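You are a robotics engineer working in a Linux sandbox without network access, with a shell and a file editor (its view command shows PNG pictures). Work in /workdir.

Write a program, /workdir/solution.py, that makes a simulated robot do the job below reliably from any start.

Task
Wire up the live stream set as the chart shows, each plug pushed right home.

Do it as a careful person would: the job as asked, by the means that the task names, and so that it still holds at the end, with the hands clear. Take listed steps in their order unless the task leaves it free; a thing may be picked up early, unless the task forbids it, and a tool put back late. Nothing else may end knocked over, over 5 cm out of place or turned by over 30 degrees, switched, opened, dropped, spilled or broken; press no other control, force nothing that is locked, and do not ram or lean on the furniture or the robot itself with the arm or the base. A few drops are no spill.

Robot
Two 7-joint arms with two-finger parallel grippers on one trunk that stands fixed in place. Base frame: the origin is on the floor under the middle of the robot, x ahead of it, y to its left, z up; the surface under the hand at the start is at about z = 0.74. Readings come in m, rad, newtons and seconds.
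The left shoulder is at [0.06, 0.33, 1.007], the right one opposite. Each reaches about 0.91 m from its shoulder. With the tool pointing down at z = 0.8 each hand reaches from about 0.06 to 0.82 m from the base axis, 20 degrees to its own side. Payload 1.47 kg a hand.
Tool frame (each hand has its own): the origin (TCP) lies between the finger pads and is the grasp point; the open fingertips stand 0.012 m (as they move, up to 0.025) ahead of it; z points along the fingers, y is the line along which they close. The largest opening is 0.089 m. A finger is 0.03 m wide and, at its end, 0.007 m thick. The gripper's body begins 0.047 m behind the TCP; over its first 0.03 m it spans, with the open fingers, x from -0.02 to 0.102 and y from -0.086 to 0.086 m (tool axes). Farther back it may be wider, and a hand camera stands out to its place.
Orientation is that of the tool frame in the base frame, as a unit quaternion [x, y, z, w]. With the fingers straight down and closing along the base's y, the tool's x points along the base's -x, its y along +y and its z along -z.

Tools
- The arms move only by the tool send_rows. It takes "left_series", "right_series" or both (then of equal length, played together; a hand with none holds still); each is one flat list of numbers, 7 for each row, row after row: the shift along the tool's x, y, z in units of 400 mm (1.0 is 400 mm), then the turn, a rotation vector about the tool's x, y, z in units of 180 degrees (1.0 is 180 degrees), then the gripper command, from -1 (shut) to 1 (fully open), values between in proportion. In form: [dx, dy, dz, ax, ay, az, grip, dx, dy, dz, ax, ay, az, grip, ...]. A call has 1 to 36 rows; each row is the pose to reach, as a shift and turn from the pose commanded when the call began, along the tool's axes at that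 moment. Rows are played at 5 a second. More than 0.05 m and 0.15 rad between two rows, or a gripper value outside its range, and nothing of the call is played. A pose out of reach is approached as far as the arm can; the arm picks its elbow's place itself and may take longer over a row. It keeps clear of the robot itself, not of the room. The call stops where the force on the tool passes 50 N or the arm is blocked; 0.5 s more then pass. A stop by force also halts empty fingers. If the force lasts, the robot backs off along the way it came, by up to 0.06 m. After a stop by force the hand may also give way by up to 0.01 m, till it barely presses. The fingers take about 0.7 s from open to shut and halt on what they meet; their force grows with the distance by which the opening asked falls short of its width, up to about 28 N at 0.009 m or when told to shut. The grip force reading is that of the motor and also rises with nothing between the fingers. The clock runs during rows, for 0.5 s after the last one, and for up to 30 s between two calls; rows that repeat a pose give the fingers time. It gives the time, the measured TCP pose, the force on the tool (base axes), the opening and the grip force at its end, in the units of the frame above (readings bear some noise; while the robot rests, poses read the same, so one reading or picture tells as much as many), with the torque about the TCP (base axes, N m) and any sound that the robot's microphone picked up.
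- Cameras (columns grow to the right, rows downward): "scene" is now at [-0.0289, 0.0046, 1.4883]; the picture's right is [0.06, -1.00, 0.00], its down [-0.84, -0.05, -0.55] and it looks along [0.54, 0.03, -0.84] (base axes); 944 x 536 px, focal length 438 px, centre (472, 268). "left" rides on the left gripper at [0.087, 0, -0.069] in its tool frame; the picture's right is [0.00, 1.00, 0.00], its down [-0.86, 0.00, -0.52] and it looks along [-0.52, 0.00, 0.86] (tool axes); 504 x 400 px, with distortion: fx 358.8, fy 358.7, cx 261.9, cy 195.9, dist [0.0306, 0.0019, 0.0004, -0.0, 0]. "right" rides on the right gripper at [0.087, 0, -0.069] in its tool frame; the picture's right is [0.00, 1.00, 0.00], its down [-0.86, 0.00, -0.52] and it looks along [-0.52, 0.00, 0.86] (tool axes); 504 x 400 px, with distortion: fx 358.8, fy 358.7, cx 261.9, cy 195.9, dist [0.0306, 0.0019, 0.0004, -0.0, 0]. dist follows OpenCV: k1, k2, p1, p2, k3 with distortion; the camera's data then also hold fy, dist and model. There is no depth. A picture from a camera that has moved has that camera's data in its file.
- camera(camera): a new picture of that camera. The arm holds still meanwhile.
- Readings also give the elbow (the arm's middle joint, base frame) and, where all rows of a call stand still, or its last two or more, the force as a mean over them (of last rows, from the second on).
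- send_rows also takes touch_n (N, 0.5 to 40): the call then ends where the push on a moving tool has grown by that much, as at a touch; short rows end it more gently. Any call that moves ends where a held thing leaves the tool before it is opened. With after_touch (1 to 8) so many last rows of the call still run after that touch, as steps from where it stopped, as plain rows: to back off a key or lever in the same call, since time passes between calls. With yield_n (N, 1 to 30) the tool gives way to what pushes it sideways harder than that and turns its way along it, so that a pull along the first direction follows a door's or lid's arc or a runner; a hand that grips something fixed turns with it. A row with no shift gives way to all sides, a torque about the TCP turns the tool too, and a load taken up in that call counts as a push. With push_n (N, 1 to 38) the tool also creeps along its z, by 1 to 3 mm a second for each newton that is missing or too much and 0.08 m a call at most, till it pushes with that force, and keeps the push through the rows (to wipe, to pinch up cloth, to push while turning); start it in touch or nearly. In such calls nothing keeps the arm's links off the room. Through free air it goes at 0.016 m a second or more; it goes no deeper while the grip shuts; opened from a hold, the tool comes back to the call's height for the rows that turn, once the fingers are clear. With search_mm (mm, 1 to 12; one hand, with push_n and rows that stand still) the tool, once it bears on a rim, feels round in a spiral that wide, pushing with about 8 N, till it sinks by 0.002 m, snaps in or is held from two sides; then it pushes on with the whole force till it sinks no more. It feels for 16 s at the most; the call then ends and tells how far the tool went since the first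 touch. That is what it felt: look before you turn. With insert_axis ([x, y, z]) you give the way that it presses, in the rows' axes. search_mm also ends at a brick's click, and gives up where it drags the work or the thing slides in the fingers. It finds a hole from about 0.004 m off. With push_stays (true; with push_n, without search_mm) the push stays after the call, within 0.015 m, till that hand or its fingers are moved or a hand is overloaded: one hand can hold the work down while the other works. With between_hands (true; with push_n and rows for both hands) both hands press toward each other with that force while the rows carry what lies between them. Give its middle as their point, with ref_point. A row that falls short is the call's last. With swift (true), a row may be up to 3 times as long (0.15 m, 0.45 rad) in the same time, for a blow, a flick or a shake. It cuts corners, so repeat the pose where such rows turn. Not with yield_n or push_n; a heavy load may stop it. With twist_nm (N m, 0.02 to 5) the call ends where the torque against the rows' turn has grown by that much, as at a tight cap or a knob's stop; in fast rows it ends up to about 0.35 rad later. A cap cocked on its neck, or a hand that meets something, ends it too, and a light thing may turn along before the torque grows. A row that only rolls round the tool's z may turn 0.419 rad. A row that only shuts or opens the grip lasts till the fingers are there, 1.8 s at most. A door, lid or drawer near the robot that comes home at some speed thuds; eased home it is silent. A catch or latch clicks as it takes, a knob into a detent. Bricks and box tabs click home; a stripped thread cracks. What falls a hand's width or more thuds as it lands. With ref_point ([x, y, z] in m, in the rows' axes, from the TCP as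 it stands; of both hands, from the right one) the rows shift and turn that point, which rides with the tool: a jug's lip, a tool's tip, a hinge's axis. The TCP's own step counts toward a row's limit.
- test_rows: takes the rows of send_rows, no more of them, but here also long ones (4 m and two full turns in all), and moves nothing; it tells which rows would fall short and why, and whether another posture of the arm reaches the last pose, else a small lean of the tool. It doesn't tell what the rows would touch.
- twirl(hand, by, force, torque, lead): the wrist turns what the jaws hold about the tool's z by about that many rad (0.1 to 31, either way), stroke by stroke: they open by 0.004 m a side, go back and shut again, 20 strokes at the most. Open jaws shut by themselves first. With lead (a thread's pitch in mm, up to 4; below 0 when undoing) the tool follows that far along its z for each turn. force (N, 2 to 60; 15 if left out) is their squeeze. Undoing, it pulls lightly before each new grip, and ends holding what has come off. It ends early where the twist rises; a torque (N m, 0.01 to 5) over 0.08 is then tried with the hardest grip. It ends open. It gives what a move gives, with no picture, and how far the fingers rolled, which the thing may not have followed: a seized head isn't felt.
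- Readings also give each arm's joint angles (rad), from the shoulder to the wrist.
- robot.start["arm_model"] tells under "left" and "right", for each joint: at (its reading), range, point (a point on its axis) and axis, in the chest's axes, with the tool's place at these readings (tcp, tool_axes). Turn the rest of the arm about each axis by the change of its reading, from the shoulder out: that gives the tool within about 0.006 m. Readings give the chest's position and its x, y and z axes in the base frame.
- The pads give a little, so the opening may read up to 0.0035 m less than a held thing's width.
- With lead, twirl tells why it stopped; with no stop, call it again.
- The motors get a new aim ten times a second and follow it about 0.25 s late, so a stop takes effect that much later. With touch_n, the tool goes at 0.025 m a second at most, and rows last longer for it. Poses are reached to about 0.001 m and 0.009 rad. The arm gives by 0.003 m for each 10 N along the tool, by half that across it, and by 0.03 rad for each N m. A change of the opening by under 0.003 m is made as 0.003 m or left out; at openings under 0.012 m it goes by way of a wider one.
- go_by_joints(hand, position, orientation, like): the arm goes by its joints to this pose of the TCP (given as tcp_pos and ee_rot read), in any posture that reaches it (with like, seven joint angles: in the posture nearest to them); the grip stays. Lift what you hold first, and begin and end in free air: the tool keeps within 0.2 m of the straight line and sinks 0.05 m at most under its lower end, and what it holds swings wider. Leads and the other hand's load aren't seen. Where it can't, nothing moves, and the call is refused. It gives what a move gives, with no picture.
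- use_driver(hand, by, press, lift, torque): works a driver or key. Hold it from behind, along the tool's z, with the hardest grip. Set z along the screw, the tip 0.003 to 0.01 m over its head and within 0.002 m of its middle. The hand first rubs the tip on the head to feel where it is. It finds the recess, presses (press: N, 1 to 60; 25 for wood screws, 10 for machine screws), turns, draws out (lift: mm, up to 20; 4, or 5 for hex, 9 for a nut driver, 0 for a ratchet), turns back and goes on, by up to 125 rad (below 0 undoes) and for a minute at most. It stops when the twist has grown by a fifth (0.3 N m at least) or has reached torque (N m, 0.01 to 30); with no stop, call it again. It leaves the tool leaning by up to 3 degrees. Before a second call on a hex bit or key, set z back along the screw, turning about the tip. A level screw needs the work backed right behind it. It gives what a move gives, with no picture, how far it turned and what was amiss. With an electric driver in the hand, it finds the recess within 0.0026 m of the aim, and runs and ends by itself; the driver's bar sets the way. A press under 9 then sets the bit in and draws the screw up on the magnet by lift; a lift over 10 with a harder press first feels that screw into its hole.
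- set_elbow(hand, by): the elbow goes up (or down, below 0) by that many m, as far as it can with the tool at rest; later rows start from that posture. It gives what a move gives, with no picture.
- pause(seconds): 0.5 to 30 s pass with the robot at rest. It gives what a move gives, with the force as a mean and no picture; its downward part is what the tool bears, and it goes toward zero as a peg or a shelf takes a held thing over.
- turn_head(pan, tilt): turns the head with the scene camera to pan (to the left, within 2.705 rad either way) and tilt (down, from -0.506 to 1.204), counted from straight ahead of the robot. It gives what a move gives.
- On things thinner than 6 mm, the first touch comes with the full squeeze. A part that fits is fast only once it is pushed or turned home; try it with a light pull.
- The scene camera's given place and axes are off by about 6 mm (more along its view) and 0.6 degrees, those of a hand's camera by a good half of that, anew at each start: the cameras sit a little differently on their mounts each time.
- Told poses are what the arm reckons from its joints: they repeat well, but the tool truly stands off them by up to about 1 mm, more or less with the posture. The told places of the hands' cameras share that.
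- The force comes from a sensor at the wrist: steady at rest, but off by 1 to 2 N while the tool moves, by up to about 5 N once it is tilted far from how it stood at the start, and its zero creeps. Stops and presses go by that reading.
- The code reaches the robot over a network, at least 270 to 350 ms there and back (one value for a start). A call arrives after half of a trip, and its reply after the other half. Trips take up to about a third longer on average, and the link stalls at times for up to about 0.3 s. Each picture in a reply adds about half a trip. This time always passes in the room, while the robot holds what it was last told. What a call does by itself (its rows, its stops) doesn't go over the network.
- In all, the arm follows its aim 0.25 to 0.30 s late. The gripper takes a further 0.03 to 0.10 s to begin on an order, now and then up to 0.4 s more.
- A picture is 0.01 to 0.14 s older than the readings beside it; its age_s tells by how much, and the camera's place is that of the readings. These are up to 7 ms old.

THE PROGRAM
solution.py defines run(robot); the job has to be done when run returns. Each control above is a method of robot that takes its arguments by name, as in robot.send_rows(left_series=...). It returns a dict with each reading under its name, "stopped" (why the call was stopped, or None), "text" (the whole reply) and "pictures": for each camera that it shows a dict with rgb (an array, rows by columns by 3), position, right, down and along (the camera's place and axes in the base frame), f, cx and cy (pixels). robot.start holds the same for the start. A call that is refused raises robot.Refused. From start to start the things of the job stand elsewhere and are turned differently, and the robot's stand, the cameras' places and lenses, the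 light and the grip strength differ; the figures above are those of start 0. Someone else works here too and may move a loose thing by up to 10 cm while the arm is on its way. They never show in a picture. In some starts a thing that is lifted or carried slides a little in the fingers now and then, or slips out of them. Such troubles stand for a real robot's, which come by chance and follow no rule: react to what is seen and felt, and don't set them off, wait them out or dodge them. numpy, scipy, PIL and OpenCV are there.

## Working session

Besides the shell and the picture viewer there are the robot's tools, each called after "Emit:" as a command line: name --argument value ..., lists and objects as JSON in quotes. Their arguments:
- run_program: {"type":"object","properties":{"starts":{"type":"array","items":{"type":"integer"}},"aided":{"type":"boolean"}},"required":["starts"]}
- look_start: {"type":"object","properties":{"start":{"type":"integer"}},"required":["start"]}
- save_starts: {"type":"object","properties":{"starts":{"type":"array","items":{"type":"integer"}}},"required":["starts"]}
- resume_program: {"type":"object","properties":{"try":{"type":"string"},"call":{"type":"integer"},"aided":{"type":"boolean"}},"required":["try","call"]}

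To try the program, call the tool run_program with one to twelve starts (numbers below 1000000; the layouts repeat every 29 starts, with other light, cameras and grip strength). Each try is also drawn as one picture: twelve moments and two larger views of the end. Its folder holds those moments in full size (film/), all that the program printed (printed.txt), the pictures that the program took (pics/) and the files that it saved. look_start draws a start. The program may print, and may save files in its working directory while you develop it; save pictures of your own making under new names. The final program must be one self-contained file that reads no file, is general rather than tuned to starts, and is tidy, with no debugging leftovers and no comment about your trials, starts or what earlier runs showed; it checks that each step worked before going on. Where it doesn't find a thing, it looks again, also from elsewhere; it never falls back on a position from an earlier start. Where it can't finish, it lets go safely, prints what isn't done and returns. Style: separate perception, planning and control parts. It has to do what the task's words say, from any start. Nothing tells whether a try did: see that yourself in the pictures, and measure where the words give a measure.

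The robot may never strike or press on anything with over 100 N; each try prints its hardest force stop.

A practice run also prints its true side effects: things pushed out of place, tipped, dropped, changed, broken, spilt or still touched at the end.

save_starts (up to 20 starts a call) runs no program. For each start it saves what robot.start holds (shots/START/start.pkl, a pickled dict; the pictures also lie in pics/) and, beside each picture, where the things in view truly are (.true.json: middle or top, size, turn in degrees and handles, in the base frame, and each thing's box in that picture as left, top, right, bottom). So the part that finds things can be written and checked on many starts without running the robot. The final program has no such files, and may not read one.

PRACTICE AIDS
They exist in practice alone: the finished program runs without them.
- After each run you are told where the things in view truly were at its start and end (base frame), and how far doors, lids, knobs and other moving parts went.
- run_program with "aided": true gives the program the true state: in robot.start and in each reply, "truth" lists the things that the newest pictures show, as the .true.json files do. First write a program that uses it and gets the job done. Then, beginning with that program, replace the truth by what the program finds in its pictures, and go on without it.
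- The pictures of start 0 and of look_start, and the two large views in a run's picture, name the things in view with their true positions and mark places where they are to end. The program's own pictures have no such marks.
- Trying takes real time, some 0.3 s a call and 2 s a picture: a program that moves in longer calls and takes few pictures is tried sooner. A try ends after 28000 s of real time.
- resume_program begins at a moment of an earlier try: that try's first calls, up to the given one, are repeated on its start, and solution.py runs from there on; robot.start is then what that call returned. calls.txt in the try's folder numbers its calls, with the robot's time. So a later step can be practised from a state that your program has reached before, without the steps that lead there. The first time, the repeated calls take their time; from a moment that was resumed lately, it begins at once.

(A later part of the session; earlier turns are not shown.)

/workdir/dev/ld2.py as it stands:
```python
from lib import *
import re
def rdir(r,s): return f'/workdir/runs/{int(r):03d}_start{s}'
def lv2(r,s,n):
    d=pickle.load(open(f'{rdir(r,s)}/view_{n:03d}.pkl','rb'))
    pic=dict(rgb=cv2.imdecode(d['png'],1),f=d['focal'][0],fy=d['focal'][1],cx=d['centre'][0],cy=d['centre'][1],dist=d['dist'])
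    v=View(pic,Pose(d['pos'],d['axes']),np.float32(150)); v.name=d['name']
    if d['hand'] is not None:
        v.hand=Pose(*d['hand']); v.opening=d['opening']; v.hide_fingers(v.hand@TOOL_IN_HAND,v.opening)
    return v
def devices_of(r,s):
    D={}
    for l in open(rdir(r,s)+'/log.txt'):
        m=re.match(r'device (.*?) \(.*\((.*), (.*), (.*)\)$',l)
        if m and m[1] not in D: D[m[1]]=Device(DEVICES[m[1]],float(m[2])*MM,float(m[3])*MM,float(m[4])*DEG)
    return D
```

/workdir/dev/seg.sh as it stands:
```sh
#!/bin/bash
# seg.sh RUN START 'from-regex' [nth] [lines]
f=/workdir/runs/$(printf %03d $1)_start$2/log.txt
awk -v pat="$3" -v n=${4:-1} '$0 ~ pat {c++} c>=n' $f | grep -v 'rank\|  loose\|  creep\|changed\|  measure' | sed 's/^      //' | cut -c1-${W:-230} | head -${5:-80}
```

```bash
cd /workdir; W=200 dev/seg.sh 21 37 'NEXT purple lead to micro' 1 120 | grep -v 'held' | tail -n +18 | head -85; grep -h 'inspect' -A1 runs/021_start37/log.txt | head -12
```

```text
  sight (676.1, 310.9, -2.7) (677.8, 308.9, -7.2)
. l 142.4 [615.0, 316.7, 792.1] [-6.7, -0.0, -0.1] err [-0.7, -0.4, -0.4] 0.2 F [-0.2, -0.1, -0.0] w 14.7 J [-0.8, 0.9, 1.0, 1.8, -0.9, 1.0, -2.7] 
view 23 left
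  touch [0.0, 0.0] depth 10.7 at [-19.3, 1.2, -0.2]
. l 150.9 [637.8, 314.7, 791.1] [-5.6, 0.6, 0.1] err [-4.5, -0.2, -0.7] 0.8 F [-7.5, 1.8, 1.8] w 15.2 J [-0.7, 0.9, 1.0, 1.7, -0.8, 1.0, -2.7] 
view 24 left
  gap fit 0.48 [-15.2, 0.9, -0.1] [-0.1, -0.5, 1.6]
  watch creep False None felt 13.9 seen 15.2 snap False
. l 157.1 [642.9, 315.7, 791.6] [-5.8, 0.7, 0.2] err [-5.2, 0.0, -0.8] 0.8 F [-9.9, 1.7, 2.5] w 14.7 J [-0.7, 0.9, 1.0, 1.7, -0.8, 1.0, -2.7] 
view 25 left
  gap fit 0.49 [-10.2, 2.2, -0.1] [0.1, -1.0, 1.0]
  watch creep False None felt 9.0 seen 10.2 snap False
. l 163.3 [648.1, 316.0, 791.8] [-6.3, 0.9, 0.3] err [-5.4, -0.5, -1.4] 0.9 F [-8.0, 1.7, 0.2] w 14.7 J [-0.7, 0.9, 0.9, 1.7, -0.8, 1.0, -2.8] 
view 26 left
  gap fit 0.49 [-5.2, 2.8, -0.1] [-0.1, -0.7, 0.2]
  watch creep False None felt 4.0 seen 5.2 snap False
. l 169.5 [653.2, 315.8, 791.7] [-6.5, 0.9, 0.3] err [-6.5, -1.5, -1.5] 1.0 F [-13.6, 1.1, 2.4] w 14.7 J [-0.7, 0.9, 0.9, 1.6, -0.8, 1.1, -2.8] 
view 27 left
  gap fit 0.42 [-0.2, 2.7, -0.1] [0.1, 0.5, -0.5]
  watch creep False None felt -1.1 seen 0.2 snap False
. l 175.7 [653.5, 316.3, 791.7] [-6.5, 0.9, 0.2] err [-5.4, -2.0, -2.3] 0.9 F [-9.5, 0.2, -0.8] w 14.7 J [-0.7, 0.9, 0.9, 1.6, -0.8, 1.0, -2.8] 
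view 28 left
  gap fit 0.24 [-1.8, 2.9, -0.1] [0.0, 4.9, -0.2]
  watch creep False None felt -1.3 seen 1.8 snap False
. l 181.9 [654.2, 316.6, 791.4] [-6.7, 0.6, -0.0] err [-6.3, -1.8, -2.4] 0.7 F [-9.8, 0.5, 0.5] w 14.7 J [-0.6, 0.9, 0.9, 1.6, -0.7, 1.0, -2.8] 
view 29 left
  gap fit 0.14 [-0.9, 2.1, -0.1] [-0.0, 5.6, 0.8]
  watch creep False None felt -2.1 seen None snap False
. l 188.1 [655.5, 317.2, 791.6] [-6.5, 0.7, 0.3] err [-6.4, -1.4, -2.4] 0.8 F [-9.8, 0.1, -0.0] w 14.7 J [-0.6, 0.9, 0.9, 1.6, -0.7, 1.0, -2.8] 
view 30 left
  gap fit 0.11 [2.0, 0.0, -0.0] [0.0, 1.7, -3.4]
  watch creep False None felt -3.3 seen None snap False
. l 194.3 [658.9, 316.8, 791.7] [-6.5, 0.8, -0.0] err [-4.4, -1.4, -2.4] 0.8 F [-3.4, 0.9, -2.4] w 14.7 J [-0.6, 0.8, 0.8, 1.6, -0.7, 1.0, -2.8] 
view 31 left
  gap fit 0.11 [6.2, -0.5, -0.1] [-0.0, 0.4, -4.0]
  watch creep False None felt -6.7 seen None snap False
. l 196.1 [658.9, 316.9, 791.7] [-6.7, 0.9, 0.1] err [-0.0, 0.1, -0.0] 0.2 F [3.4, 2.3, -3.1] w 14.7 J [-0.6, 0.8, 0.8, 1.6, -0.7, 1.0, -2.8] 
test left [660.6, 321.0, 789.6] [-6.9, 0.3, -31.4] every row is in reach
test right [679.0, 252.8, 817.5] [-14.3, -31.8, 47.6] every row is in reach
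  hold purple lead to microphone OUT right roll -0.45 spot [8.0, -42.0] z [-0.53 -0.63  0.57] cam [-0.82  0.21 -0.53] room 21.8
. l 198.8 [659.0, 324.3, 790.4] [-7.0, 0.8, -25.5] err [-0.8, -0.8, 0.4] 0.5 F [0.6, 1.2, 0.2] w 14.7 J [-0.9, 1.1, 1.1, 1.5, -0.6, 1.1, -3.1] 
. r 204.2 [580.0, 182.7, 893.3] [-14.4, -31.9, 47.7] err [1.3, 0.3, -0.0] 0.2 F [2.4, -0.3, 0.6] w 0.0 J [-2.4, -0.7, 3.1, 1.8, -0.6, -0.4, -1.8] 
. r 209.3 [643.4, 226.4, 866.3] [-14.4, -31.7, 47.6] err [-16.5, -3.6, 43.2] 0.1 F [1.7, -0.2, 0.3] w 0.0 J [-2.3, -1.3, 2.2, 0.6, -1.6, -0.6, 0.1] [('right hand out of reach, approached as far as the
. r 210.6 [641.5, 226.9, 874.4] [-14.4, -31.8, 47.5] err [-7.9, -6.7, -6.1] 0.1 F [2.0, -0.1, 0.3] w 0.0 J [-2.3, -1.4, 2.2, 0.5, -1.6, -0.7, 0.2] [('right hand out of reach, approached as far as the 
. r 216.1 [301.5, -500.7, 980.6] [-64.7, 0.3, 0.5] err [1.3, 1.1, 0.6] 0.7 F [0.1, 0.4, 0.1] w 0.0 J [-2.0, -0.3, 1.2, 2.1, -2.8, -1.2, 0.1] 
. r 218.2 [301.6, -500.7, 979.8] [-64.7, 0.1, 0.4] err [0.0, 0.1, -0.8] 0.3 F [-0.1, 0.5, 0.6] w 88.7 J [-2.0, -0.3, 1.2, 2.1, -2.8, -1.2, 0.1] 
mended right [301.4, -500.5, 980.7] [-0.049 -0.71  -0.468  2.546 -0.305  1.258 -2.33 ]
. l 225.2 [658.0, 316.9, 791.4] [-6.9, 0.7, 0.2] err [-0.9, -0.0, -0.3] 0.4 F [1.0, 2.5, -2.4] w 14.7 J [-0.7, 0.9, 0.9, 1.6, -0.8, 1.1, -2.8] 
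. l 230.9 [660.5, 316.3, 791.6] [-6.9, 0.9, 0.1] err [-3.4, -2.1, 0.6] 0.4 F [-5.6, 1.6, 0.6] w 14.7 J [-0.7, 0.9, 0.9, 1.6, -0.8, 1.1, -2.8] 
view 32 left
  gap fit 0.1 [7.2, 1.6, -0.0] [-0.0, 3.4, -0.9]
  watch creep False None felt -8.3 seen None snap False
. l 232.7 [660.5, 316.4, 791.6] [-7.1, 0.9, 0.1] err [-0.0, 0.1, -0.0] 0.2 F [2.1, 2.9, -1.7] w 14.7 J [-0.7, 0.9, 0.9, 1.6, -0.8, 1.1, -2.8] 
. l 234.4 [659.1, 315.3, 792.2] [-7.1, 0.9, 0.1] err [-1.3, -1.2, 0.6] 0.2 F [-0.3, 0.5, 0.2] w 26.5 J [-0.7, 0.9, 0.9, 1.6, -0.8, 1.1, -2.8] 
. l 235.8 [659.2, 315.8, 848.1] [-7.1, 0.9, 0.2] err [-1.2, -0.7, 1.1] 0.3 F [0.0, 0.7, -0.7] w 26.5 J [-0.7, 0.8, 1.0, 1.6, -0.7, 1.2, -2.8] 
. l 238.1 [648.0, 311.9, 846.0] [-7.6, 0.1, 0.2] err [0.0, -0.7, -1.0] 0.4 F [-0.1, 1.7, -1.0] w 88.5 J [-0.7, 0.8, 1.0, 1.6, -0.7, 1.1, -2.8] 
view 33 left
inspect purple lead to microphone OUT (677.8, 308.9, -7.2) (685.8, 310.4, -5.1)
  gap fit 0.53 [-1.5, -0.6, -0.0] [0.1, 1.2, 0.3]
test left [674.2, 315.3, 793.6] [-5.1, 0.0, -11.2] every row is in reach
. l 241.0 [664.5, 312.4, 819.3] [-5.0, -0.1, -0.3] err [0.1, 0.1, 0.3] 0.4 F [0.1, 0.1, 0.4] w 27.2 J [-0.7, 0.9, 0.9, 1.6, -0.8, 1.1, -2.8] 
. l 243.2 [664.3, 312.3, 793.7] [-5.0, 0.1, 0.2] err [-0.1, 0.0, -0.3] 0.3 F [0.0, -0.1, 0.0] w 27.2 J [-0.6, 0.9, 0.9, 1.6, -0.8, 1.1, -2.7] 
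. l 245.1 [664.2, 313.2, 793.8] [-4.9, 0.1, 0.3] err [-0.3, 0.9, -0.2] 0.4 F [-1.5, 2.4, -0.0] w 15.2 J [-0.6, 0.9, 0.9, 1.6, -0.8, 1.1, -2.7] 
  width 15.2 z -0.2
view 34 left
. l 251.2 [667.1, 312.6, 791.7] [-5.3, 0.3, -0.1] err [-3.0, -1.2, -2.2] 0.4 F [-5.6, 0.2, 0.1] w 14.7 J [-0.6, 0.9, 0.9, 1.6, -0.8, 1.1, -2.8] [('heard', 'snap')]
. l 253.7 [667.7, 312.6, 791.8] [-5.3, 0.4, 0.4] err [-3.2, -1.2, -2.0] 0.6 F [-6.4, 0.4, -0.3] w 14.7 J [-0.6, 0.9, 0.9, 1.6, -0.8, 1.1, -2.8] 
view 35 left
  gap fit 0.38 [0.3, -1.1, 0.0] [-0.1, 1.1, -0.5]
  watch creep [2.3, 0.2] (688.1, 310.5, -5.1) felt 0.6 seen -0.3 snap True
. l 255.5 [667.7, 312.4, 791.7] [-5.3, 0.2, 0.9] err [0.0, -0.2, -0.1] 0.5 F [-1.0, 0.7, -0.1] w 14.7 J [-0.6, 0.9, 0.9, 1.6, -0.8, 1.1, -2.8] 
. l 257.1 [667.7, 312.4, 791.7] [-5.3, 0.2, 0.9] err [0.0, -0.2, -0.1] 0.5 F [0.0, -0.1, -0.2] w 26.7 J [-0.6, 0.9, 0.9, 1.6, -0.8, 1.1, -2.8] 
. l 258.6 [667.1, 312.8, 847.0] [-5.3, 0.2, 0.9] err [-0.6, 0.1, -0.0] 0.5 F [-0.4, 0.2, -0.4] w 26.7 J [-0.6, 0.8, 0.9, 1.5, -0.7, 1.1, -2.8] 
. l 262.8 [300.5, 499.5, 979.9] [65.0, 0.4, 0.1] err [-0.2, -0.7, -0.1] 0.4 F [-0.3, -0.6, 0.1] w 88.5 J [-2.7, 0.9, 2.4, 2.5, -0.6, 1.4, -2.0] 
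mended left [300.3, 499.2, 979.9] [-0.047 -0.705 -0.464  2.543 -0.305  1.269 -2.323]
view 36 scene
NEXT blue lead to charger PHONE
. r 274.5 [488.3, -49.5, 861.8] [0.3, 0.3, 0.5] err [-1.7, 0.5, 0.8] 0.7 F [0.8, 0.4, 0.2] w 88.7 J [0.6, 0.3, -0.0, 2.0, 0.0, 0.9, -2.6] 
view 37 right
. r 277.1 [556.1, -4.1, 851.1] [-0.3, -0.1, -0.1] err [0.1, -0.1, 0.1] 0.4 F [0.4, 0.3, 0.5] w 88.7 J [0.6, 0.5, -0.0, 1.7, 0.0, 1.0, -2.6] 
view 38 right
. r 279.6 [556.3, -94.0, 851.0] [0.2, -0.2, -0.1] err [0.3, -0.0, 0.0] 0.3 F [0.5, 0.5, 0.4] w 88.7 J [0.5, 0.4, -0.0, 1.9, 0.0, 0.9, -2.7] 
view 39 right
  examined USB-A [523.9, -49.1, 745.1] -2.3 rough off [4.1, -0.9, -0.0]
test right [696.0, -66.3, 793.9] [-0.7, -3.4, 0.0] every row is in reach
inspect purple lead to microphone OUT (677.8, 308.9, -7.2) (685.8, 310.4, -5.1)
  gap fit 0.53 [-1.5, -0.6, -0.0] [0.1, 1.2, 0.3]
--
inspect purple lead to microphone OUT (688.1, 310.5, -5.1) (686.8, 309.6, -4.8)
  gap fit 0.5 [0.0, -0.4, 0.0] [0.1, 1.0, 0.2]
--
inspect purple lead to mixer MIC (661.2, 127.1, 1.3) (661.1, 127.5, 2.1)
  gap fit 0.71 [-0.2, 0.1, -0.0] [0.0, 2.2, -0.7]
--
inspect red lead to mixer POWER (661.1, 127.5, 2.1) (661.2, 127.5, 2.1)
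  gap fit 0.67 [-0.8, 0.0, -0.0] [0.2, 2.0, -0.3]
--
```

View /workdir/runs/021_start33/film.png

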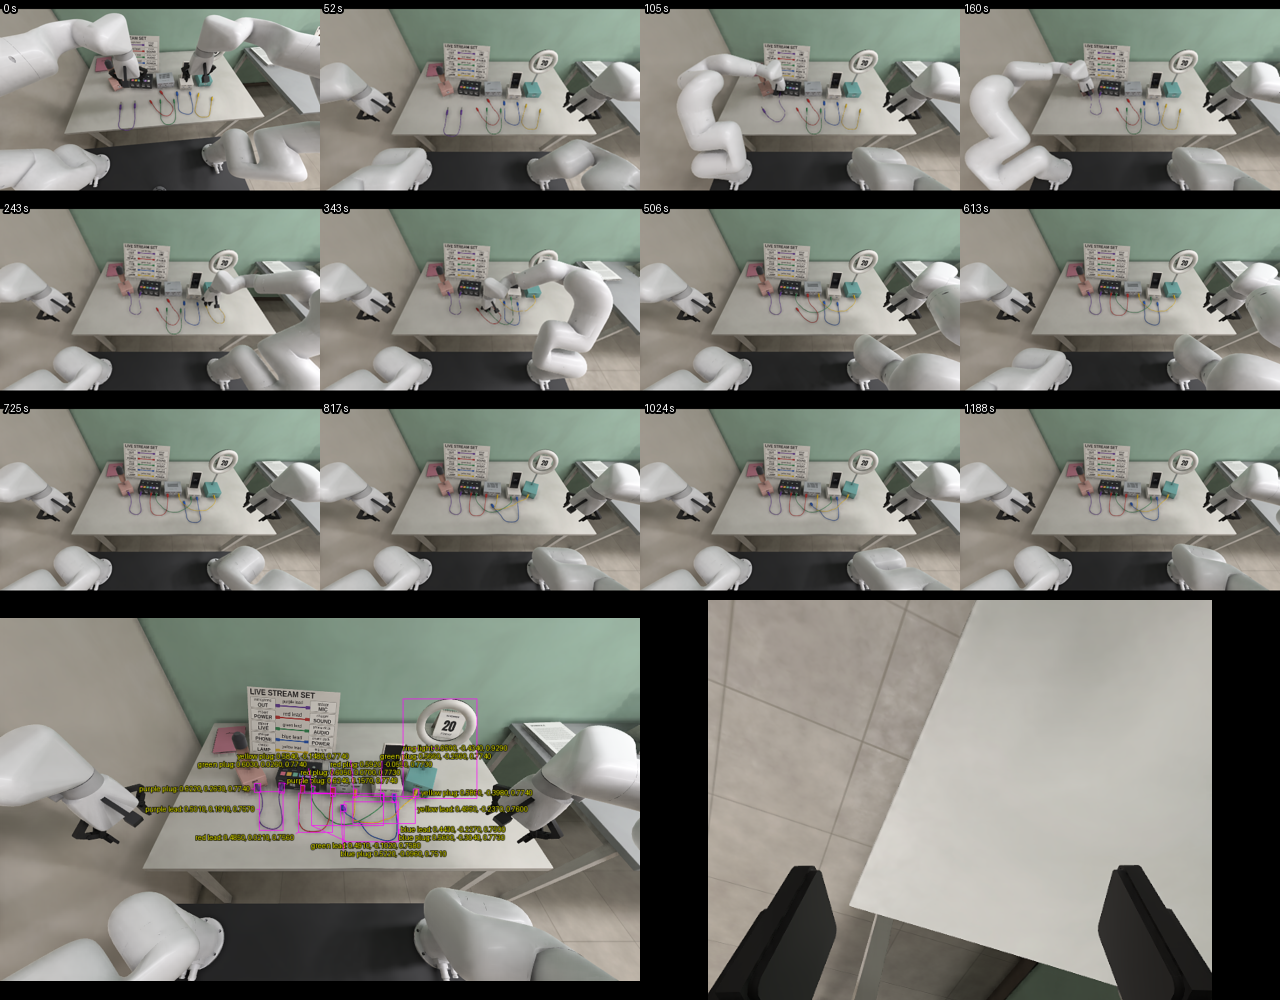

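```bash
cd /workdir; grep -n 'NEXT\|SETBACK\|grasp\|examined\|changed ring\|device ring\|width' runs/021_start33/log.txt | grep -v 'ring light 0.0$' | cut -c1-190; ls runs/021_start33/grasp*; cat dev/vg.py
```

```text
27:device ring light (593.6, -442.9, 0.0) (592.2, -448.7, -0.9)
52:NEXT purple lead to mixer MIC
60:  examined jack [446.5, 139.6, 747.5] 1.0 rough off [3.5, 0.4, 0.0]
62:  grasp purple lead to mixer MIC left firm cost 1.0 open 25.0 angles [1.0, 0.0, 0.0] hold [20.0, 0.0, -19.0] place None
66:  width 14.8 z 0.7
113:NEXT purple lead to microphone OUT
121:  examined jack [460.3, 275.0, 747.5] 35.8 rough off [1.7, 1.0, 0.0]
123:  grasp purple lead to microphone OUT left firm cost 1.0 open 25.0 angles [35.8, 0.0, 0.0] hold [20.0, 0.0, -19.0] place None
127:  width 14.8 z -0.3
182:NEXT yellow lead to ring light POWER
190:  examined barrel [459.0, -469.3, 746.5] -25.8 rough off [3.0, -0.7, -0.0]
192:  grasp yellow lead to ring light POWER right firm cost 1.0 open 23.0 angles [-25.8, 0.0, 0.0] hold [20.0, 0.0, -20.0] place None
196:  width 12.7 z 0.5
228:  changed ring light 0.02
240:NEXT yellow lead to charger LAMP
248:  examined barrel [508.7, -371.6, 746.5] 4.8 rough off [1.3, -0.4, -0.0]
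250:  grasp yellow lead to charger LAMP right firm cost 1.0 open 23.0 angles [4.8, 0.0, 0.0] hold [20.0, -0.0, -20.0] place None
254:  width 12.7 z 0.3
291:NEXT green lead to phone dock AUDIO
299:  examined mini jack [463.1, -165.1, 746.0] -3.9 rough off [0.9, 1.1, -0.0]
301:  grasp green lead to phone dock AUDIO right firm cost 1.0 open 22.0 angles [-3.9, 0.0, 0.0] hold [20.0, 0.0, -20.5] place None
305:  width 12.0 z -0.2
346:NEXT green lead to mixer LIVE
354:  examined mini jack [472.7, -56.9, 746.0] 35.5 rough off [1.3, 0.9, -0.0]
357:  grasp green lead to mixer LIVE right firm cost 1.0 open 22.0 angles [35.5, 0.0, 0.0] hold [20.0, -0.0, -20.5] place None
361:  width 12.0 z 0.1
430:NEXT red lead to charger SOUND
439:  examined USB-A [559.3, -72.8, 745.1] 25.3 rough off [2.7, 0.8, -0.0]
442:  grasp red lead to charger SOUND right firm cost 1.0 open 28.0 angles [25.3, 0.0, 0.0] hold [20.0, 0.0, -21.4] place None
446:  width 17.9 z -0.3
507:NEXT red lead to mixer POWER
515:  examined USB-C [473.9, 17.1, 744.8] 32.9 rough off [2.1, 0.9, 0.0]
517:  grasp red lead to mixer POWER left firm cost 1.0 open 24.0 angles [32.9, 0.0, 0.0] hold [20.0, 0.0, -21.7] place None
521:  width 14.0 z 0.3
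590:NEXT blue lead to phone dock POWER
599:  examined USB-C [527.8, -309.2, 744.8] -4.6 rough off [0.2, 1.2, -0.0]
601:  grasp blue lead to phone dock POWER right firm cost 1.0 open 24.0 angles [-4.6, 0.0, 0.0] hold [20.0, 0.0, -21.7] place None
605:  width 14.0 z 0.0
678:NEXT blue lead to charger PHONE
686:  examined USB-A [534.4, -201.7, 745.1] 0.3 rough off [5.6, -0.3, -0.0]
688:  grasp blue lead to charger PHONE right LOOSE cost 4.5 open 25.5 angles [0.3, 0.0, 0.0] hold [9.0, 0.0, -21.4] place [521.8, -115.5, 745.1]
692:  width 17.9 z 0.5
697:SETBACK ['blue lead to charger PHONE'] the plug had to be laid out first
706:  changed ring light 0.3
709:device ring light (597.3, -410.9, -20.0) (598.3, -414.6, -21.1)
712:NEXT blue lead to charger PHONE
720:  examined USB-A [502.7, -120.7, 751.7] 27.7 rough off [7.3, 0.7, -6.6]
722:  grasp blue lead to charger PHONE right LOOSE cost 10.2 open 24.7 angles [27.7, 0.0, 0.0] hold [-3.0, 0.0, -17.0] place [521.3, -95.5, 745.1]
726:  width 20.8 z -0.1
731:SETBACK ['blue lead to charger PHONE'] the plug had to be laid out first
741:  changed ring light 0.03
744:NEXT blue lead to charger PHONE
752:  examined USB-A [506.5, -104.0, 747.8] 19.5 rough off [3.5, 0.0, -2.7]
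754:  grasp blue lead to charger PHONE right LOOSE cost 5.2 open 24.7 angles [19.5, 0.0, 0.0] hold [8.9, 0.0, -21.5] place [561.3, -94.4, 745.1]
758:  width 17.9 z 0.2
763:SETBACK ['blue lead to charger PHONE'] the plug had to be laid out first
775:NEXT blue lead to charger PHONE
783:  examined USB-A [547.6, -96.6, 750.9] 4.2 rough off [4.4, -1.4, -5.8]
785:  grasp blue lead to charger PHONE right LOOSE cost 1.0 open 28.0 angles [4.2, 0.0, 0.0] hold [18.9, 0.0, -23.7] place [521.3, -95.5, 745.1]
789:  width 17.9 z -0.3
794:SETBACK ['blue lead to charger PHONE'] the plug had to be laid out first
806:NEXT blue lead to charger PHONE
814:  examined USB-A [519.7, -95.9, 751.5] 13.2 rough off [4.3, -0.1, -6.4]
816:  grasp blue lead to charger PHONE right LOOSE cost 1.0 open 28.0 angles [13.2, 0.0, 0.0] hold [18.6, 0.0, -24.3] place [521.3, -95.5, 745.1]
820:  width 17.9 z -0.3
825:SETBACK ['blue lead to charger PHONE'] the plug had to be laid out first
837:NEXT blue lead to charger PHONE
845:  examined USB-A [518.3, -95.8, 751.7] 12.6 rough off [3.7, -0.2, -6.6]
847:  grasp blue lead to charger PHONE right LOOSE cost 1.0 open 28.0 angles [12.6, 0.0, 0.0] hold [18.6, 0.0, -24.3] place [521.3, -95.5, 745.1]
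851:  width 17.9 z 0.3
856:SETBACK ['blue lead to charger PHONE'] the plug had to be laid out first
868:NEXT blue lead to charger PHONE
876:  examined USB-A [519.6, -96.7, 751.6] 10.0 rough off [4.4, -1.3, -6.5]
878:  grasp blue lead to charger PHONE right LOOSE cost 1.0 open 28.0 angles [10.0, 0.0, 0.0] hold [18.6, 0.0, -24.4] place [521.3, -95.5, 745.1]
882:  width 17.9 z -0.4
887:SETBACK ['blue lead to charger PHONE'] the plug had to be laid out first
899:NEXT blue lead to charger PHONE
907:  examined USB-A [519.4, -95.9, 751.8] 9.5 rough off [6.6, -0.1, -6.7]
909:  grasp blue lead to charger PHONE right LOOSE cost 1.0 open 28.0 angles [9.5, 0.0, 0.0] hold [18.6, 0.0, -24.4] place [521.3, -95.5, 745.1]
913:  width 17.9 z -0.2
918:SETBACK ['blue lead to charger PHONE'] the plug had to be laid out first
930:NEXT blue lead to charger PHONE
938:  examined USB-A [521.4, -96.7, 751.2] 8.0 rough off [4.6, -1.3, -6.1]
940:  grasp blue lead to charger PHONE right LOOSE cost 1.0 open 28.0 angles [8.0, 0.0, 0.0] hold [18.7, 0.0, -24.2] place [521.3, -95.5, 745.1]
944:  width 17.9 z 0.5
949:SETBACK ['blue lead to charger PHONE'] the plug had to be laid out first
961:NEXT blue lead to charger PHONE
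969:  examined USB-A [521.3, -97.2, 751.9] 7.0 rough off [4.7, -0.8, -6.8]
971:  grasp blue lead to charger PHONE right LOOSE cost 1.0 open 28.0 angles [7.0, 0.0, 0.0] hold [18.6, 0.0, -24.3] place [521.3, -95.5, 745.1]
975:  width 17.9 z -0.0
980:SETBACK ['blue lead to charger PHONE'] the plug had to be laid out first
runs/021_start33/grasp_010.pkl
runs/021_start33/grasp_019.pkl
runs/021_start33/grasp_030.pkl
runs/021_start33/grasp_039.pkl
runs/021_start33/grasp_047.pkl
runs/021_start33/grasp_056.pkl
runs/021_start33/grasp_067.pkl
runs/021_start33/grasp_080.pkl
runs/021_start33/grasp_091.pkl
runs/021_start33/grasp_103.pkl
runs/021_start33/grasp_108.pkl
runs/021_start33/grasp_112.pkl
runs/021_start33/grasp_116.pkl
runs/021_start33/grasp_120.pkl
runs/021_start33/grasp_124.pkl
runs/021_start33/grasp_128.pkl
runs/021_start33/grasp_132.pkl
runs/021_start33/grasp_136.pkl
runs/021_start33/grasp_140.pkl
from ld2 import *
def grasp_pics(r,s,n):
    g=pickle.load(open(f'{rdir(r,s)}/grasp_{n:03d}.pkl','rb')); hand=Pose(*g['hand']); ims=[]
    plug=Plug(g['lead'],KINDS[g['kind']],Pose(*g['plug']))
    for k in (n-2,n-1,n):
        v=lv2(r,s,k); im=show(v)
        for side in (1,-1):
            q=hand.to_outer(np.array([[-15,0,0],[15,0,0],[15,7,0],[-15,7,0]])*MM*[1,side,1]+[0,side*g['opening']/2,-FINGER_LENGTH])
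            cv2.polylines(im,[v.project(q).round().astype(np.int32)],True,(0,0,0),1)
        c=v.project(plug.middle).astype(int); im=np.pad(im,((150,150),(150,150),(0,0)))[c[1]+30:c[1]+270,c[0]+30:c[0]+270]
        ims.append(cv2.resize(im[::-1,::-1],(400,400)))
    m=np.full((400,400,3),255,np.uint8); P=lambda p:((plug.middle-p)[...,[1,0]]*4000+200).astype(np.int32)
    for c in g['cords']:
        h=(c[2]-TABLE_Z)/0.03; x,y=P(c); m[max(y-2,0):y+2,max(x-2,0):x+2]=(255*max(1-h,0),0,255*min(h,1))
    cv2.polylines(m,[cv2.convexHull(P(plug.corners(0)))],True,(0,160,0),1)
    for side in (1,-1):
        q=hand.to_outer(np.array([[-15,0,0],[15,0,0],[15,7,0],[-15,7,0]])*MM*[1,side,1]+[0,side*g['opening']/2,-FINGER_LENGTH]); cv2.polylines(m,[P(q)],True,(0,0,0),1)
    return ims+[m]
if __name__=='__main__':
    r=sys.argv[1]; mont(sum([grasp_pics(r,*map(int,n.split(":"))) for n in sys.argv[2:]],[]),'../v/a.png',4,0.85)
```

```bash
cd /workdir/dev; python3 vg.py 21 33:103 33:108 33:120 33:140; cd ..; sed -n 655,712p runs/021_start33/log.txt | cut -c1-200
```

```text
      . r 699.0 [556.6, -303.0, 796.1] [-3.4, 1.3, -0.3] err [-4.8, 0.8, 0.4] 0.8 F [-9.5, -1.3, 3.5] w 14.0 J [2.1, -0.9, -1.9, 2.0, -1.0, 1.1, -2.4] [('heard', 'snap')]
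      . r 701.4 [556.7, -302.9, 796.0] [-3.6, 1.1, -0.6] err [-5.9, 2.3, -0.8] 0.7 F [-10.8, -0.4, 2.9] w 14.0 J [2.1, -0.9, -1.9, 2.0, -1.0, 1.1, -2.4] 
      view 99 right
  creep 0.7 0.19
  gap fit 0.36 [0.7, -0.3, -0.0] [0.1, 3.8, -0.3]
  watch creep [3.1, -0.8] (576.2, -280.6, -4.4) felt -1.3 seen -0.7 snap True
      . r 703.4 [556.7, -302.9, 796.0] [-3.6, 1.0, -0.6] err [0.0, 0.0, 0.0] 0.1 F [1.2, -0.3, -1.0] w 14.0 J [2.1, -0.9, -1.9, 2.0, -1.0, 1.1, -2.4] 
      . l 706.3 [606.3, -219.0, 825.1] [34.4, -7.8, -57.8] err [-1.5, -0.2, 0.2] 0.2 F [0.2, -0.7, 0.8] w 0.0 J [0.9, 1.0, -0.4, 1.5, -0.7, -0.5, -0.9] 
      . l 707.7 [606.0, -218.6, 844.8] [34.4, -7.8, -57.8] err [-1.6, 0.3, 0.5] 0.2 F [-0.6, 0.3, 0.4] w 0.0 J [0.9, 1.0, -0.4, 1.5, -0.8, -0.5, -0.9] 
      . l 713.5 [302.0, 500.6, 979.5] [64.7, 0.2, -0.1] err [1.4, -1.6, -0.5] 0.4 F [-0.3, 0.4, 0.5] w 0.0 J [0.6, -1.1, -0.9, 2.5, -0.7, 1.6, -1.9] 
      . l 715.5 [301.8, 500.7, 979.5] [64.7, 0.0, 0.0] err [0.0, 0.2, 0.0] 0.3 F [-0.2, 0.5, 0.6] w 88.9 J [0.6, -1.1, -0.9, 2.5, -0.7, 1.6, -1.9] 
      . r 717.5 [556.7, -302.9, 796.0] [-3.6, 1.0, -0.6] err [0.0, 0.0, -0.0] 0.1 F [-0.3, -0.1, 0.2] w 14.0 J [2.1, -0.9, -1.9, 2.0, -1.0, 1.1, -2.4] 
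      . r 719.1 [556.7, -302.9, 796.1] [-3.6, 1.0, -0.6] err [-0.0, -0.0, 0.1] 0.1 F [-0.4, -0.0, 0.2] w 26.0 J [2.1, -0.9, -1.9, 2.0, -1.0, 1.1, -2.4] 
      . r 720.6 [556.1, -303.5, 847.0] [-3.6, 1.0, -0.6] err [-0.6, -0.6, -0.0] 0.1 F [-0.5, 0.3, 0.1] w 26.0 J [2.0, -0.8, -1.8, 2.0, -0.9, 1.1, -2.4] 
      . r 724.4 [300.1, -499.5, 979.8] [-65.1, -0.1, -0.1] err [-0.4, 0.3, -0.2] 0.1 F [-0.0, 0.2, 0.0] w 88.9 J [0.5, -1.0, -0.8, 2.5, -0.7, 1.5, -1.9] 
      view 100 scene
  changed microphone 0.0
  changed mixer 0.0
  changed charger 0.0
  changed phone dock 0.03
  changed ring light 0.0
  loose blue [(0.75, 'USB-A', [540.0, -202.0], 11.5), (0.44, 'USB-A', [364.0, -228.0], 79.9)]
  rank blue lead to charger PHONE buried 0.00 hemmed 1.00
NEXT blue lead to charger PHONE
      . r 728.9 [501.9, -201.1, 861.7] [0.1, -0.0, 0.3] err [-0.1, 0.9, 0.7] 0.4 F [0.1, 0.1, 0.3] w 88.9 J [2.1, -0.5, -1.7, 2.2, -0.7, 1.0, -2.4] 
      view 101 right
      . r 731.4 [568.2, -157.3, 850.9] [0.0, 0.0, -0.2] err [0.2, -0.3, -0.1] 0.2 F [0.1, 0.1, 0.4] w 88.9 J [2.5, -0.7, -2.0, 1.9, -0.8, 1.1, -2.3] 
      view 102 right
      . r 733.9 [568.2, -247.4, 851.6] [0.0, 0.0, -0.2] err [0.2, -0.4, 0.6] 0.2 F [0.3, 0.2, 0.3] w 88.9 J [2.2, -0.7, -1.9, 2.0, -0.7, 1.0, -2.5] 
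      view 103 right
  measure USB-A 0.47 [-0.3, 0.1, 1.0] [2.0, 0.8, 0.3]
  examined USB-A [534.4, -201.7, 745.1] 0.3 rough off [5.6, -0.3, -0.0]
      test right [512.8, -115.7, 766.5] [1.5, -0.0, 0.0] every row is in reach
  grasp blue lead to charger PHONE right LOOSE cost 4.5 open 25.5 angles [0.3, 0.0, 0.0] hold [9.0, 0.0, -21.4] place [521.8, -115.5, 745.1]
      . r 737.8 [540.8, -202.3, 791.0] [0.1, 0.1, 0.5] err [-0.4, 0.6, -0.5] 0.5 F [0.2, 0.0, 0.5] w 26.0 J [2.4, -0.7, -2.0, 2.1, -0.8, 0.9, -2.3] 
      . r 740.0 [541.4, -202.6, 766.5] [0.5, -0.1, -0.1] err [0.2, 0.3, 0.0] 0.2 F [0.2, 0.2, 0.3] w 26.0 J [2.4, -0.8, -2.1, 2.1, -0.9, 0.8, -2.3] 
      . r 741.7 [541.5, -203.1, 767.0] [0.5, -0.1, -0.2] err [0.3, -0.2, 0.5] 0.3 F [0.1, 0.2, 0.7] w 17.9 J [2.4, -0.7, -2.1, 2.1, -0.9, 0.8, -2.3] 
  width 17.9 z 0.5
      . r 745.3 [514.0, -116.3, 784.5] [1.5, -0.6, -0.4] err [1.1, -0.6, 1.5] 0.7 F [2.5, -2.6, 1.6] w 17.9 J [2.6, -0.7, -2.1, 2.1, -0.9, 0.9, -2.1] 
      . r 747.2 [517.8, -116.5, 775.5] [1.6, -0.5, -0.4] err [4.9, -0.9, 7.5] 0.6 F [1.8, -2.1, 1.6] w 17.9 J [2.6, -0.7, -2.1, 2.0, -0.9, 0.9, -2.1] [('stopped', "stopped in row 5 (right hand): the f
      . r 748.9 [516.8, -116.3, 774.3] [1.6, -0.5, -0.4] err [-1.0, 0.2, -1.2] 0.0 F [0.1, 0.3, 0.3] w 29.9 J [2.6, -0.7, -2.1, 2.1, -0.9, 0.9, -2.1] 
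      . r 750.5 [516.4, -116.6, 846.1] [1.5, -0.3, -0.1] err [-1.4, -0.1, -0.9] 0.3 F [0.4, -0.0, 0.5] w 29.9 J [2.5, -0.6, -1.9, 2.0, -0.7, 1.0, -2.2] 
SETBACK ['blue lead to charger PHONE'] the plug had to be laid out first
      . r 752.3 [516.2, -116.2, 845.7] [1.6, -0.2, -0.2] err [-0.2, 0.4, -0.4] 0.3 F [0.1, 0.2, 0.2] w 88.4 J [2.5, -0.6, -1.9, 2.0, -0.7, 1.0, -2.2] 
      . r 761.8 [360.8, -117.7, 996.7] [1.5, 0.1, -0.1] err [0.8, -1.1, 0.6] 0.2 F [-0.1, 0.2, 0.3] w 88.4 J [1.7, -0.7, -0.9, 2.3, -0.5, 1.3, -2.1] 
      . r 765.4 [300.1, -500.3, 979.7] [-65.0, 0.4, -0.1] err [0.3, -0.0, -0.3] 0.5 F [-0.3, 0.0, 0.2] w 88.4 J [0.7, -1.2, -0.9, 2.5, -0.8, 1.7, -1.8] 
      view 104 scene
  changed microphone 0.0
  changed mixer 0.0
  changed charger 0.03
  changed phone dock 0.0
  changed ring light 0.3
      . r 772.3 [538.8, -401.3, 856.9] [-10.0, -0.4, -0.1] err [0.7, -0.7, -0.1] 0.4 F [-0.3, -0.1, 0.6] w 88.4 J [1.7, -1.1, -1.5, 2.1, -1.2, 1.4, -2.4] 
      view 105 right
device ring light (597.3, -410.9, -20.0) (598.3, -414.6, -21.1)
  loose blue [(0.81, 'USB-A', [510.0, -120.0], 22.6), (0.43, 'USB-A', [378.0, -180.0], -160.1)]
  rank blue lead to charger PHONE buried 0.00 hemmed 0.78
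NEXT blue lead to charger PHONE
```

View /workdir/v/a.png

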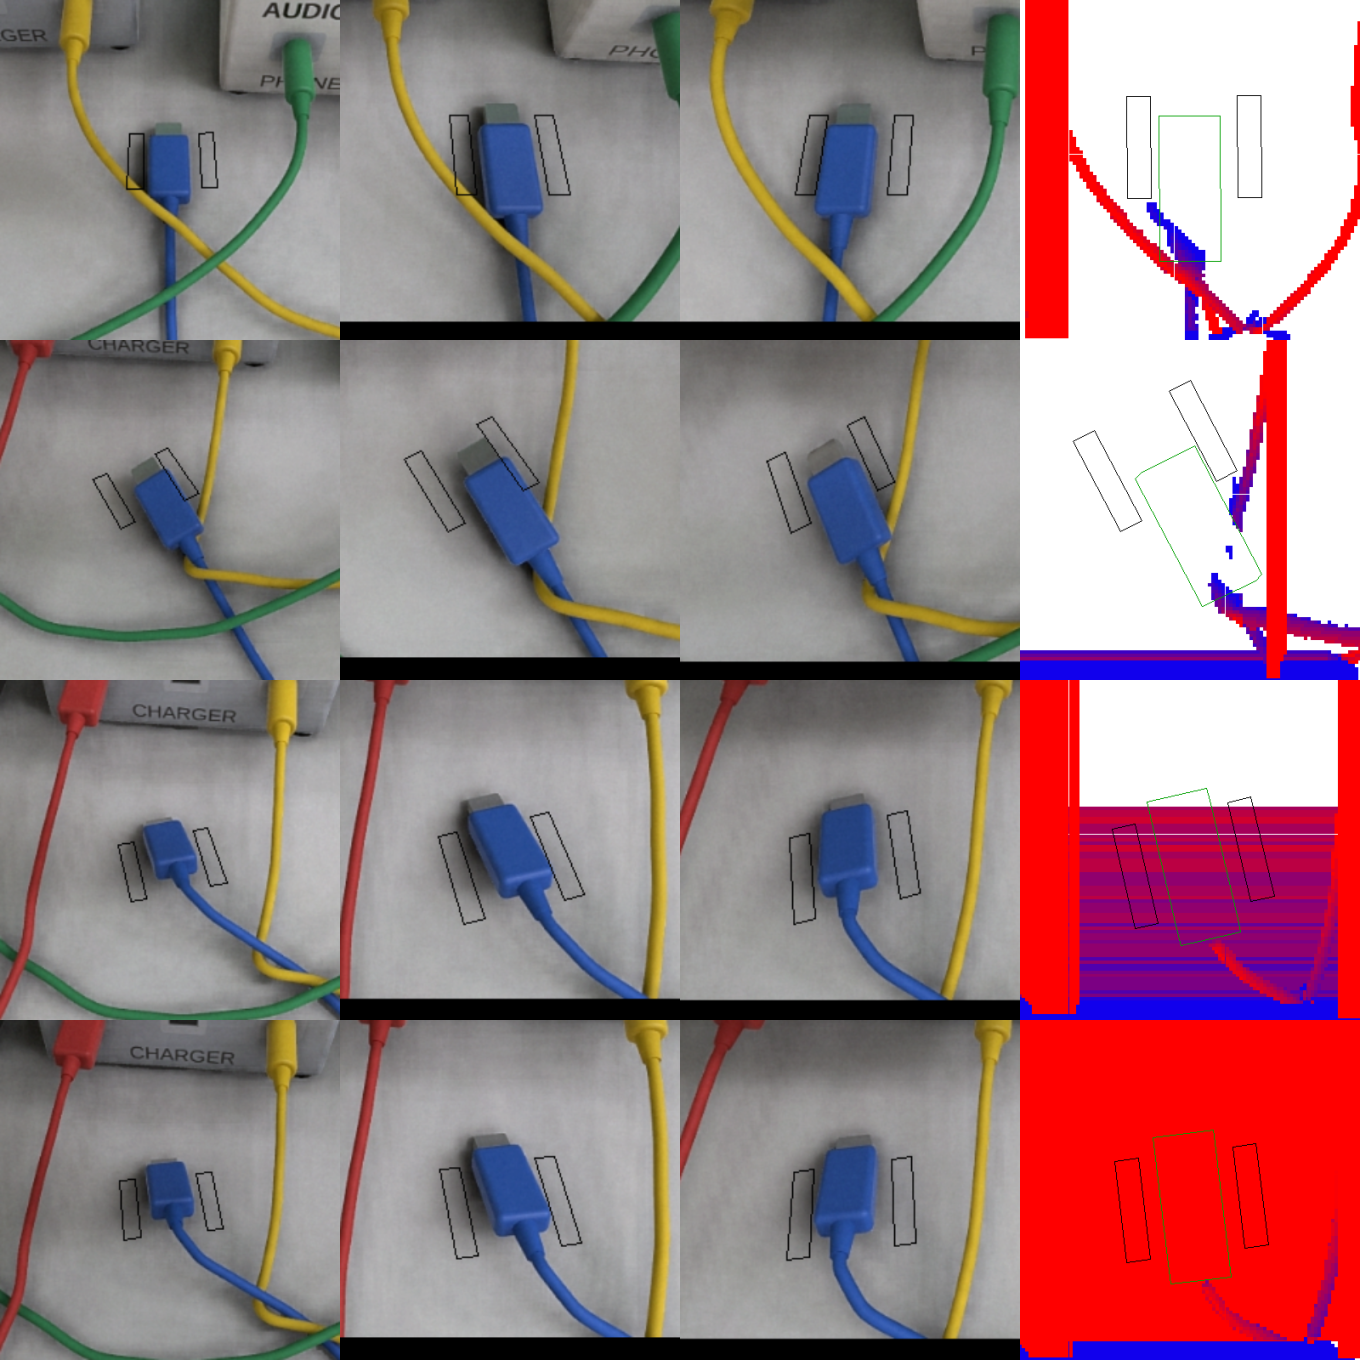

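```bash
cd /workdir; for s in 34 10 16 13 30 37; do echo == $s; grep -n 'SETBACK\|grasp.*\(LOOSE\|BLOCKED\)\|^      view\|  width' runs/021_start$s/log.txt | awk '/ view /{v=$3; next} /width/{w=$0; next} {print v, $0, (/SETBACK/? w:"")}' | cut -c1-200; done
```

```text
== 34
86 586:SETBACK ['yellow lead to charger LAMP'] the fingers shut on nothing 585:  width 0.0 z 3.2
90 620:SETBACK ['yellow lead to charger LAMP'] the fingers shut on nothing 619:  width 0.0 z 3.2
94 650:  grasp blue lead to charger PHONE right LOOSE cost 7.6 open 17.0 angles [3.0, 0.0, 0.0] hold [60.8, -0.0, -20.4] place [626.3, -7.2, 745.1] 
94 659:SETBACK ['blue lead to charger PHONE'] the plug had to be laid out first 654:  width 3.2 z 0.0
98 685:  grasp yellow lead to ring light POWER right LOOSE cost 12.0 open 42.3 angles [22.0, 0.0, 0.0] hold [-3.0, 0.0, -20.0] place [599.6, -345.0, 746.5] 
98 694:SETBACK ['yellow lead to ring light POWER'] the plug had to be laid out first 689:  width 19.5 z 0.7
102 721:  grasp yellow lead to ring light POWER right LOOSE cost 7.3 open 21.5 angles [-42.2, 0.0, 0.0] hold [44.0, -0.0, -20.0] place [599.6, -345.0, 746.5] 
102 730:SETBACK ['yellow lead to ring light POWER'] the plug had to be laid out first 725:  width 7.7 z 0.0
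117 841:  grasp blue lead to charger PHONE right LOOSE cost 6.0 open 25.5 angles [38.9, 0.0, 0.0] hold [3.0, 0.0, -21.4] place [632.1, 12.0, 745.1] 
117 850:SETBACK ['blue lead to charger PHONE'] the plug had to be laid out first 845:  width 17.9 z 0.4
130 927:  grasp blue lead to charger PHONE right LOOSE cost 6.7 open 25.5 angles [20.3, 0.0, 0.0] hold [9.0, 0.0, -24.7] place [651.4, 3.4, 745.1] 
130 936:SETBACK ['blue lead to charger PHONE'] the plug had to be laid out first 931:  width 17.9 z -0.1
== 10
36 250:SETBACK ['yellow lead to charger LAMP'] the plug has slid in the fingers 235:  width 12.8 z 0.5
43 289:  grasp blue lead to phone dock POWER right LOOSE cost 13.0 open 17.0 angles [-13.0, 0.0, 0.0] hold [91.8, -1.2, -20.7] place [578.2, -263.0, 744.8] 
43 298:SETBACK ['blue lead to phone dock POWER'] the plug had to be laid out first 293:  width 3.5 z -0.1
66 439:  grasp blue lead to phone dock POWER right LOOSE cost 12.1 open 15.5 angles [12.4, 0.0, 0.0] hold [84.1, -2.1, -20.7] place [578.2, -263.0, 744.8] 
66 448:SETBACK ['blue lead to phone dock POWER'] the plug had to be laid out first 443:  width 3.3 z 0.2
93 630:  grasp green lead to mixer LIVE left LOOSE cost 5.5 open 20.5 angles [31.2, 0.0, 0.0] hold [3.0, -0.0, -20.5] place [552.8, 63.4, 746.0] 
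93 639:SETBACK ['green lead to mixer LIVE'] the plug had to be laid out first 634:  width 12.1 z -0.5
119 804:  grasp green lead to phone dock AUDIO right BLOCKED cost 69.2 open 20.5 angles [-18.1, 0.0, 0.0] hold [-3.0, 0.0, -23.8] place [567.7, -195.3, 746.0] 
119 813:SETBACK ['green lead to phone dock AUDIO'] the plug had to be laid out first 808:  width 12.1 z 1.5
126 856:SETBACK ['green lead to phone dock AUDIO'] the plug has slid in the fingers 841:  width 11.7 z 0.0
133 899:SETBACK ['blue lead to phone dock POWER'] the plug has slid in the fingers 884:  width 14.1 z 0.2
== 16
43 262:  grasp yellow lead to ring light POWER right LOOSE cost 19.1 open 17.0 angles [32.2, 0.0, 0.0] hold [129.0, -0.1, -19.0] place [595.3, -249.6, 746.5] 
43 271:SETBACK ['yellow lead to ring light POWER'] the plug had to be laid out first 266:  width 3.2 z 0.8
55 356:  grasp yellow lead to charger LAMP right LOOSE cost 5.0 open 20.5 angles [56.0, 0.0, 0.0] hold [9.0, 0.0, -20.0] place [640.7, 38.9, 746.5] 
55 365:SETBACK ['yellow lead to charger LAMP'] the plug had to be laid out first 360:  width 12.8 z 0.0
82 587:SETBACK [] the push was stopped 556:  width 12.0 z -0.3
104 749:  grasp blue lead to charger PHONE left LOOSE cost 19.9 open 17.0 angles [48.8, 0.0, 0.0] hold [127.4, -33.5, -20.4] place [603.0, 83.5, 745.1] 
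104 758:SETBACK ['blue lead to charger PHONE'] the plug had to be laid out first 753:  width 3.2 z 0.1
== 13
98 652:  grasp yellow lead to charger LAMP right LOOSE cost 10.3 open 15.5 angles [20.5, 0.0, 0.0] hold [74.1, -0.5, -19.0] place [610.8, -90.2, 746.5] 
98 661:SETBACK ['yellow lead to charger LAMP'] the plug had to be laid out first 656:  width 3.2 z 0.1
112 760:  grasp green lead to mixer LIVE left LOOSE cost 6.8 open 22.0 angles [40.3, 0.0, 0.0] hold [-3.0, 0.0, -20.5] place [639.4, 117.2, 746.0] 
112 769:SETBACK ['green lead to mixer LIVE'] the plug had to be laid out first 764:  width 12.0 z 0.2
== 30
117 871:  grasp green lead to mixer LIVE left LOOSE cost 1.3 open 20.5 angles [60.0, 0.0, 0.0] hold [17.5, 0.0, -25.1] place [632.0, 100.4, 746.0] 
117 880:SETBACK ['green lead to mixer LIVE'] the plug had to be laid out first 875:  width 12.0 z 0.6
== 37
85 552:  grasp red lead to mixer POWER left LOOSE cost 8.5 open 14.5 angles [56.3, 0.0, 0.0] hold [56.6, -1.2, -20.7] place [573.5, 103.4, 744.8] 
85 561:SETBACK ['red lead to mixer POWER'] the plug had to be laid out first 556:  width 3.2 z 0.3
```

```bash
cd /workdir/dev; sed -i 's/x,y=P(c); m\[/x,y=P(c)\n        if min(x,y)>=0: m[/' vg.py; python3 vg.py 21 34:86 34:94 34:98 34:117 10:119; cd ..; sed -n 570,586p runs/021_start34/log.txt | cut -c1-200
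```

```text
  rank yellow lead to charger LAMP buried 0.00 hemmed 0.13
NEXT yellow lead to charger LAMP
      . r 576.8 [483.0, -139.5, 860.2] [-0.2, -0.2, -0.1] err [1.0, -1.5, -0.8] 0.3 F [0.2, -0.6, 0.2] w 88.3 J [-0.6, 0.2, 1.0, 2.2, -0.3, 0.8, -2.5] 
      view 84 right
      . r 579.4 [550.0, -90.9, 850.7] [-0.2, 0.1, -0.1] err [0.0, 0.1, -0.3] 0.3 F [-0.1, -0.6, -0.1] w 88.3 J [-0.3, 0.6, 0.9, 1.9, -0.5, 1.0, -2.3] 
      view 85 right
      . r 581.8 [550.6, -180.7, 851.4] [0.3, 0.0, -0.1] err [0.6, 0.3, 0.4] 0.4 F [0.2, -0.6, 0.1] w 88.3 J [-0.6, 0.5, 0.9, 2.0, -0.5, 0.9, -2.5] 
      view 86 right
  measure barrel 0.69 [0.0, -0.0, -0.1] [0.0, 0.6, 0.0]
  examined barrel [516.6, -136.4, 746.5] -12.5 rough off [3.4, -1.6, 0.0]
      test right [681.1, -45.5, 799.8] [-13.8, -14.7, -11.6] every row is in reach
  grasp yellow lead to charger LAMP right firm cost 8.2 open 19.7 angles [-12.5, -15.0, -0.0] hold [24.5, -0.0, -33.8] place None
      . r 585.7 [499.1, -130.8, 797.3] [-12.5, -14.8, -0.1] err [-0.5, 0.0, -0.4] 0.2 F [0.5, -0.7, -0.1] w 19.5 J [-0.3, 0.3, 0.8, 2.3, -0.9, 0.5, -1.8] 
      . r 588.0 [499.8, -130.6, 773.0] [-12.5, -15.1, 0.0] err [0.3, 0.4, 0.1] 0.2 F [0.2, -0.7, -0.3] w 19.5 J [-0.3, 0.4, 0.7, 2.3, -1.0, 0.5, -1.7] 
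      . r 589.6 [501.0, -130.2, 776.0] [-12.5, -15.5, 0.2] err [2.1, 1.0, 2.7] 0.5 F [1.5, -0.7, 5.2] w 0.0 J [-0.3, 0.4, 0.7, 2.3, -1.0, 0.5, -1.7] 
  width 0.0 z 3.2
SETBACK ['yellow lead to charger LAMP'] the fingers shut on nothing
```

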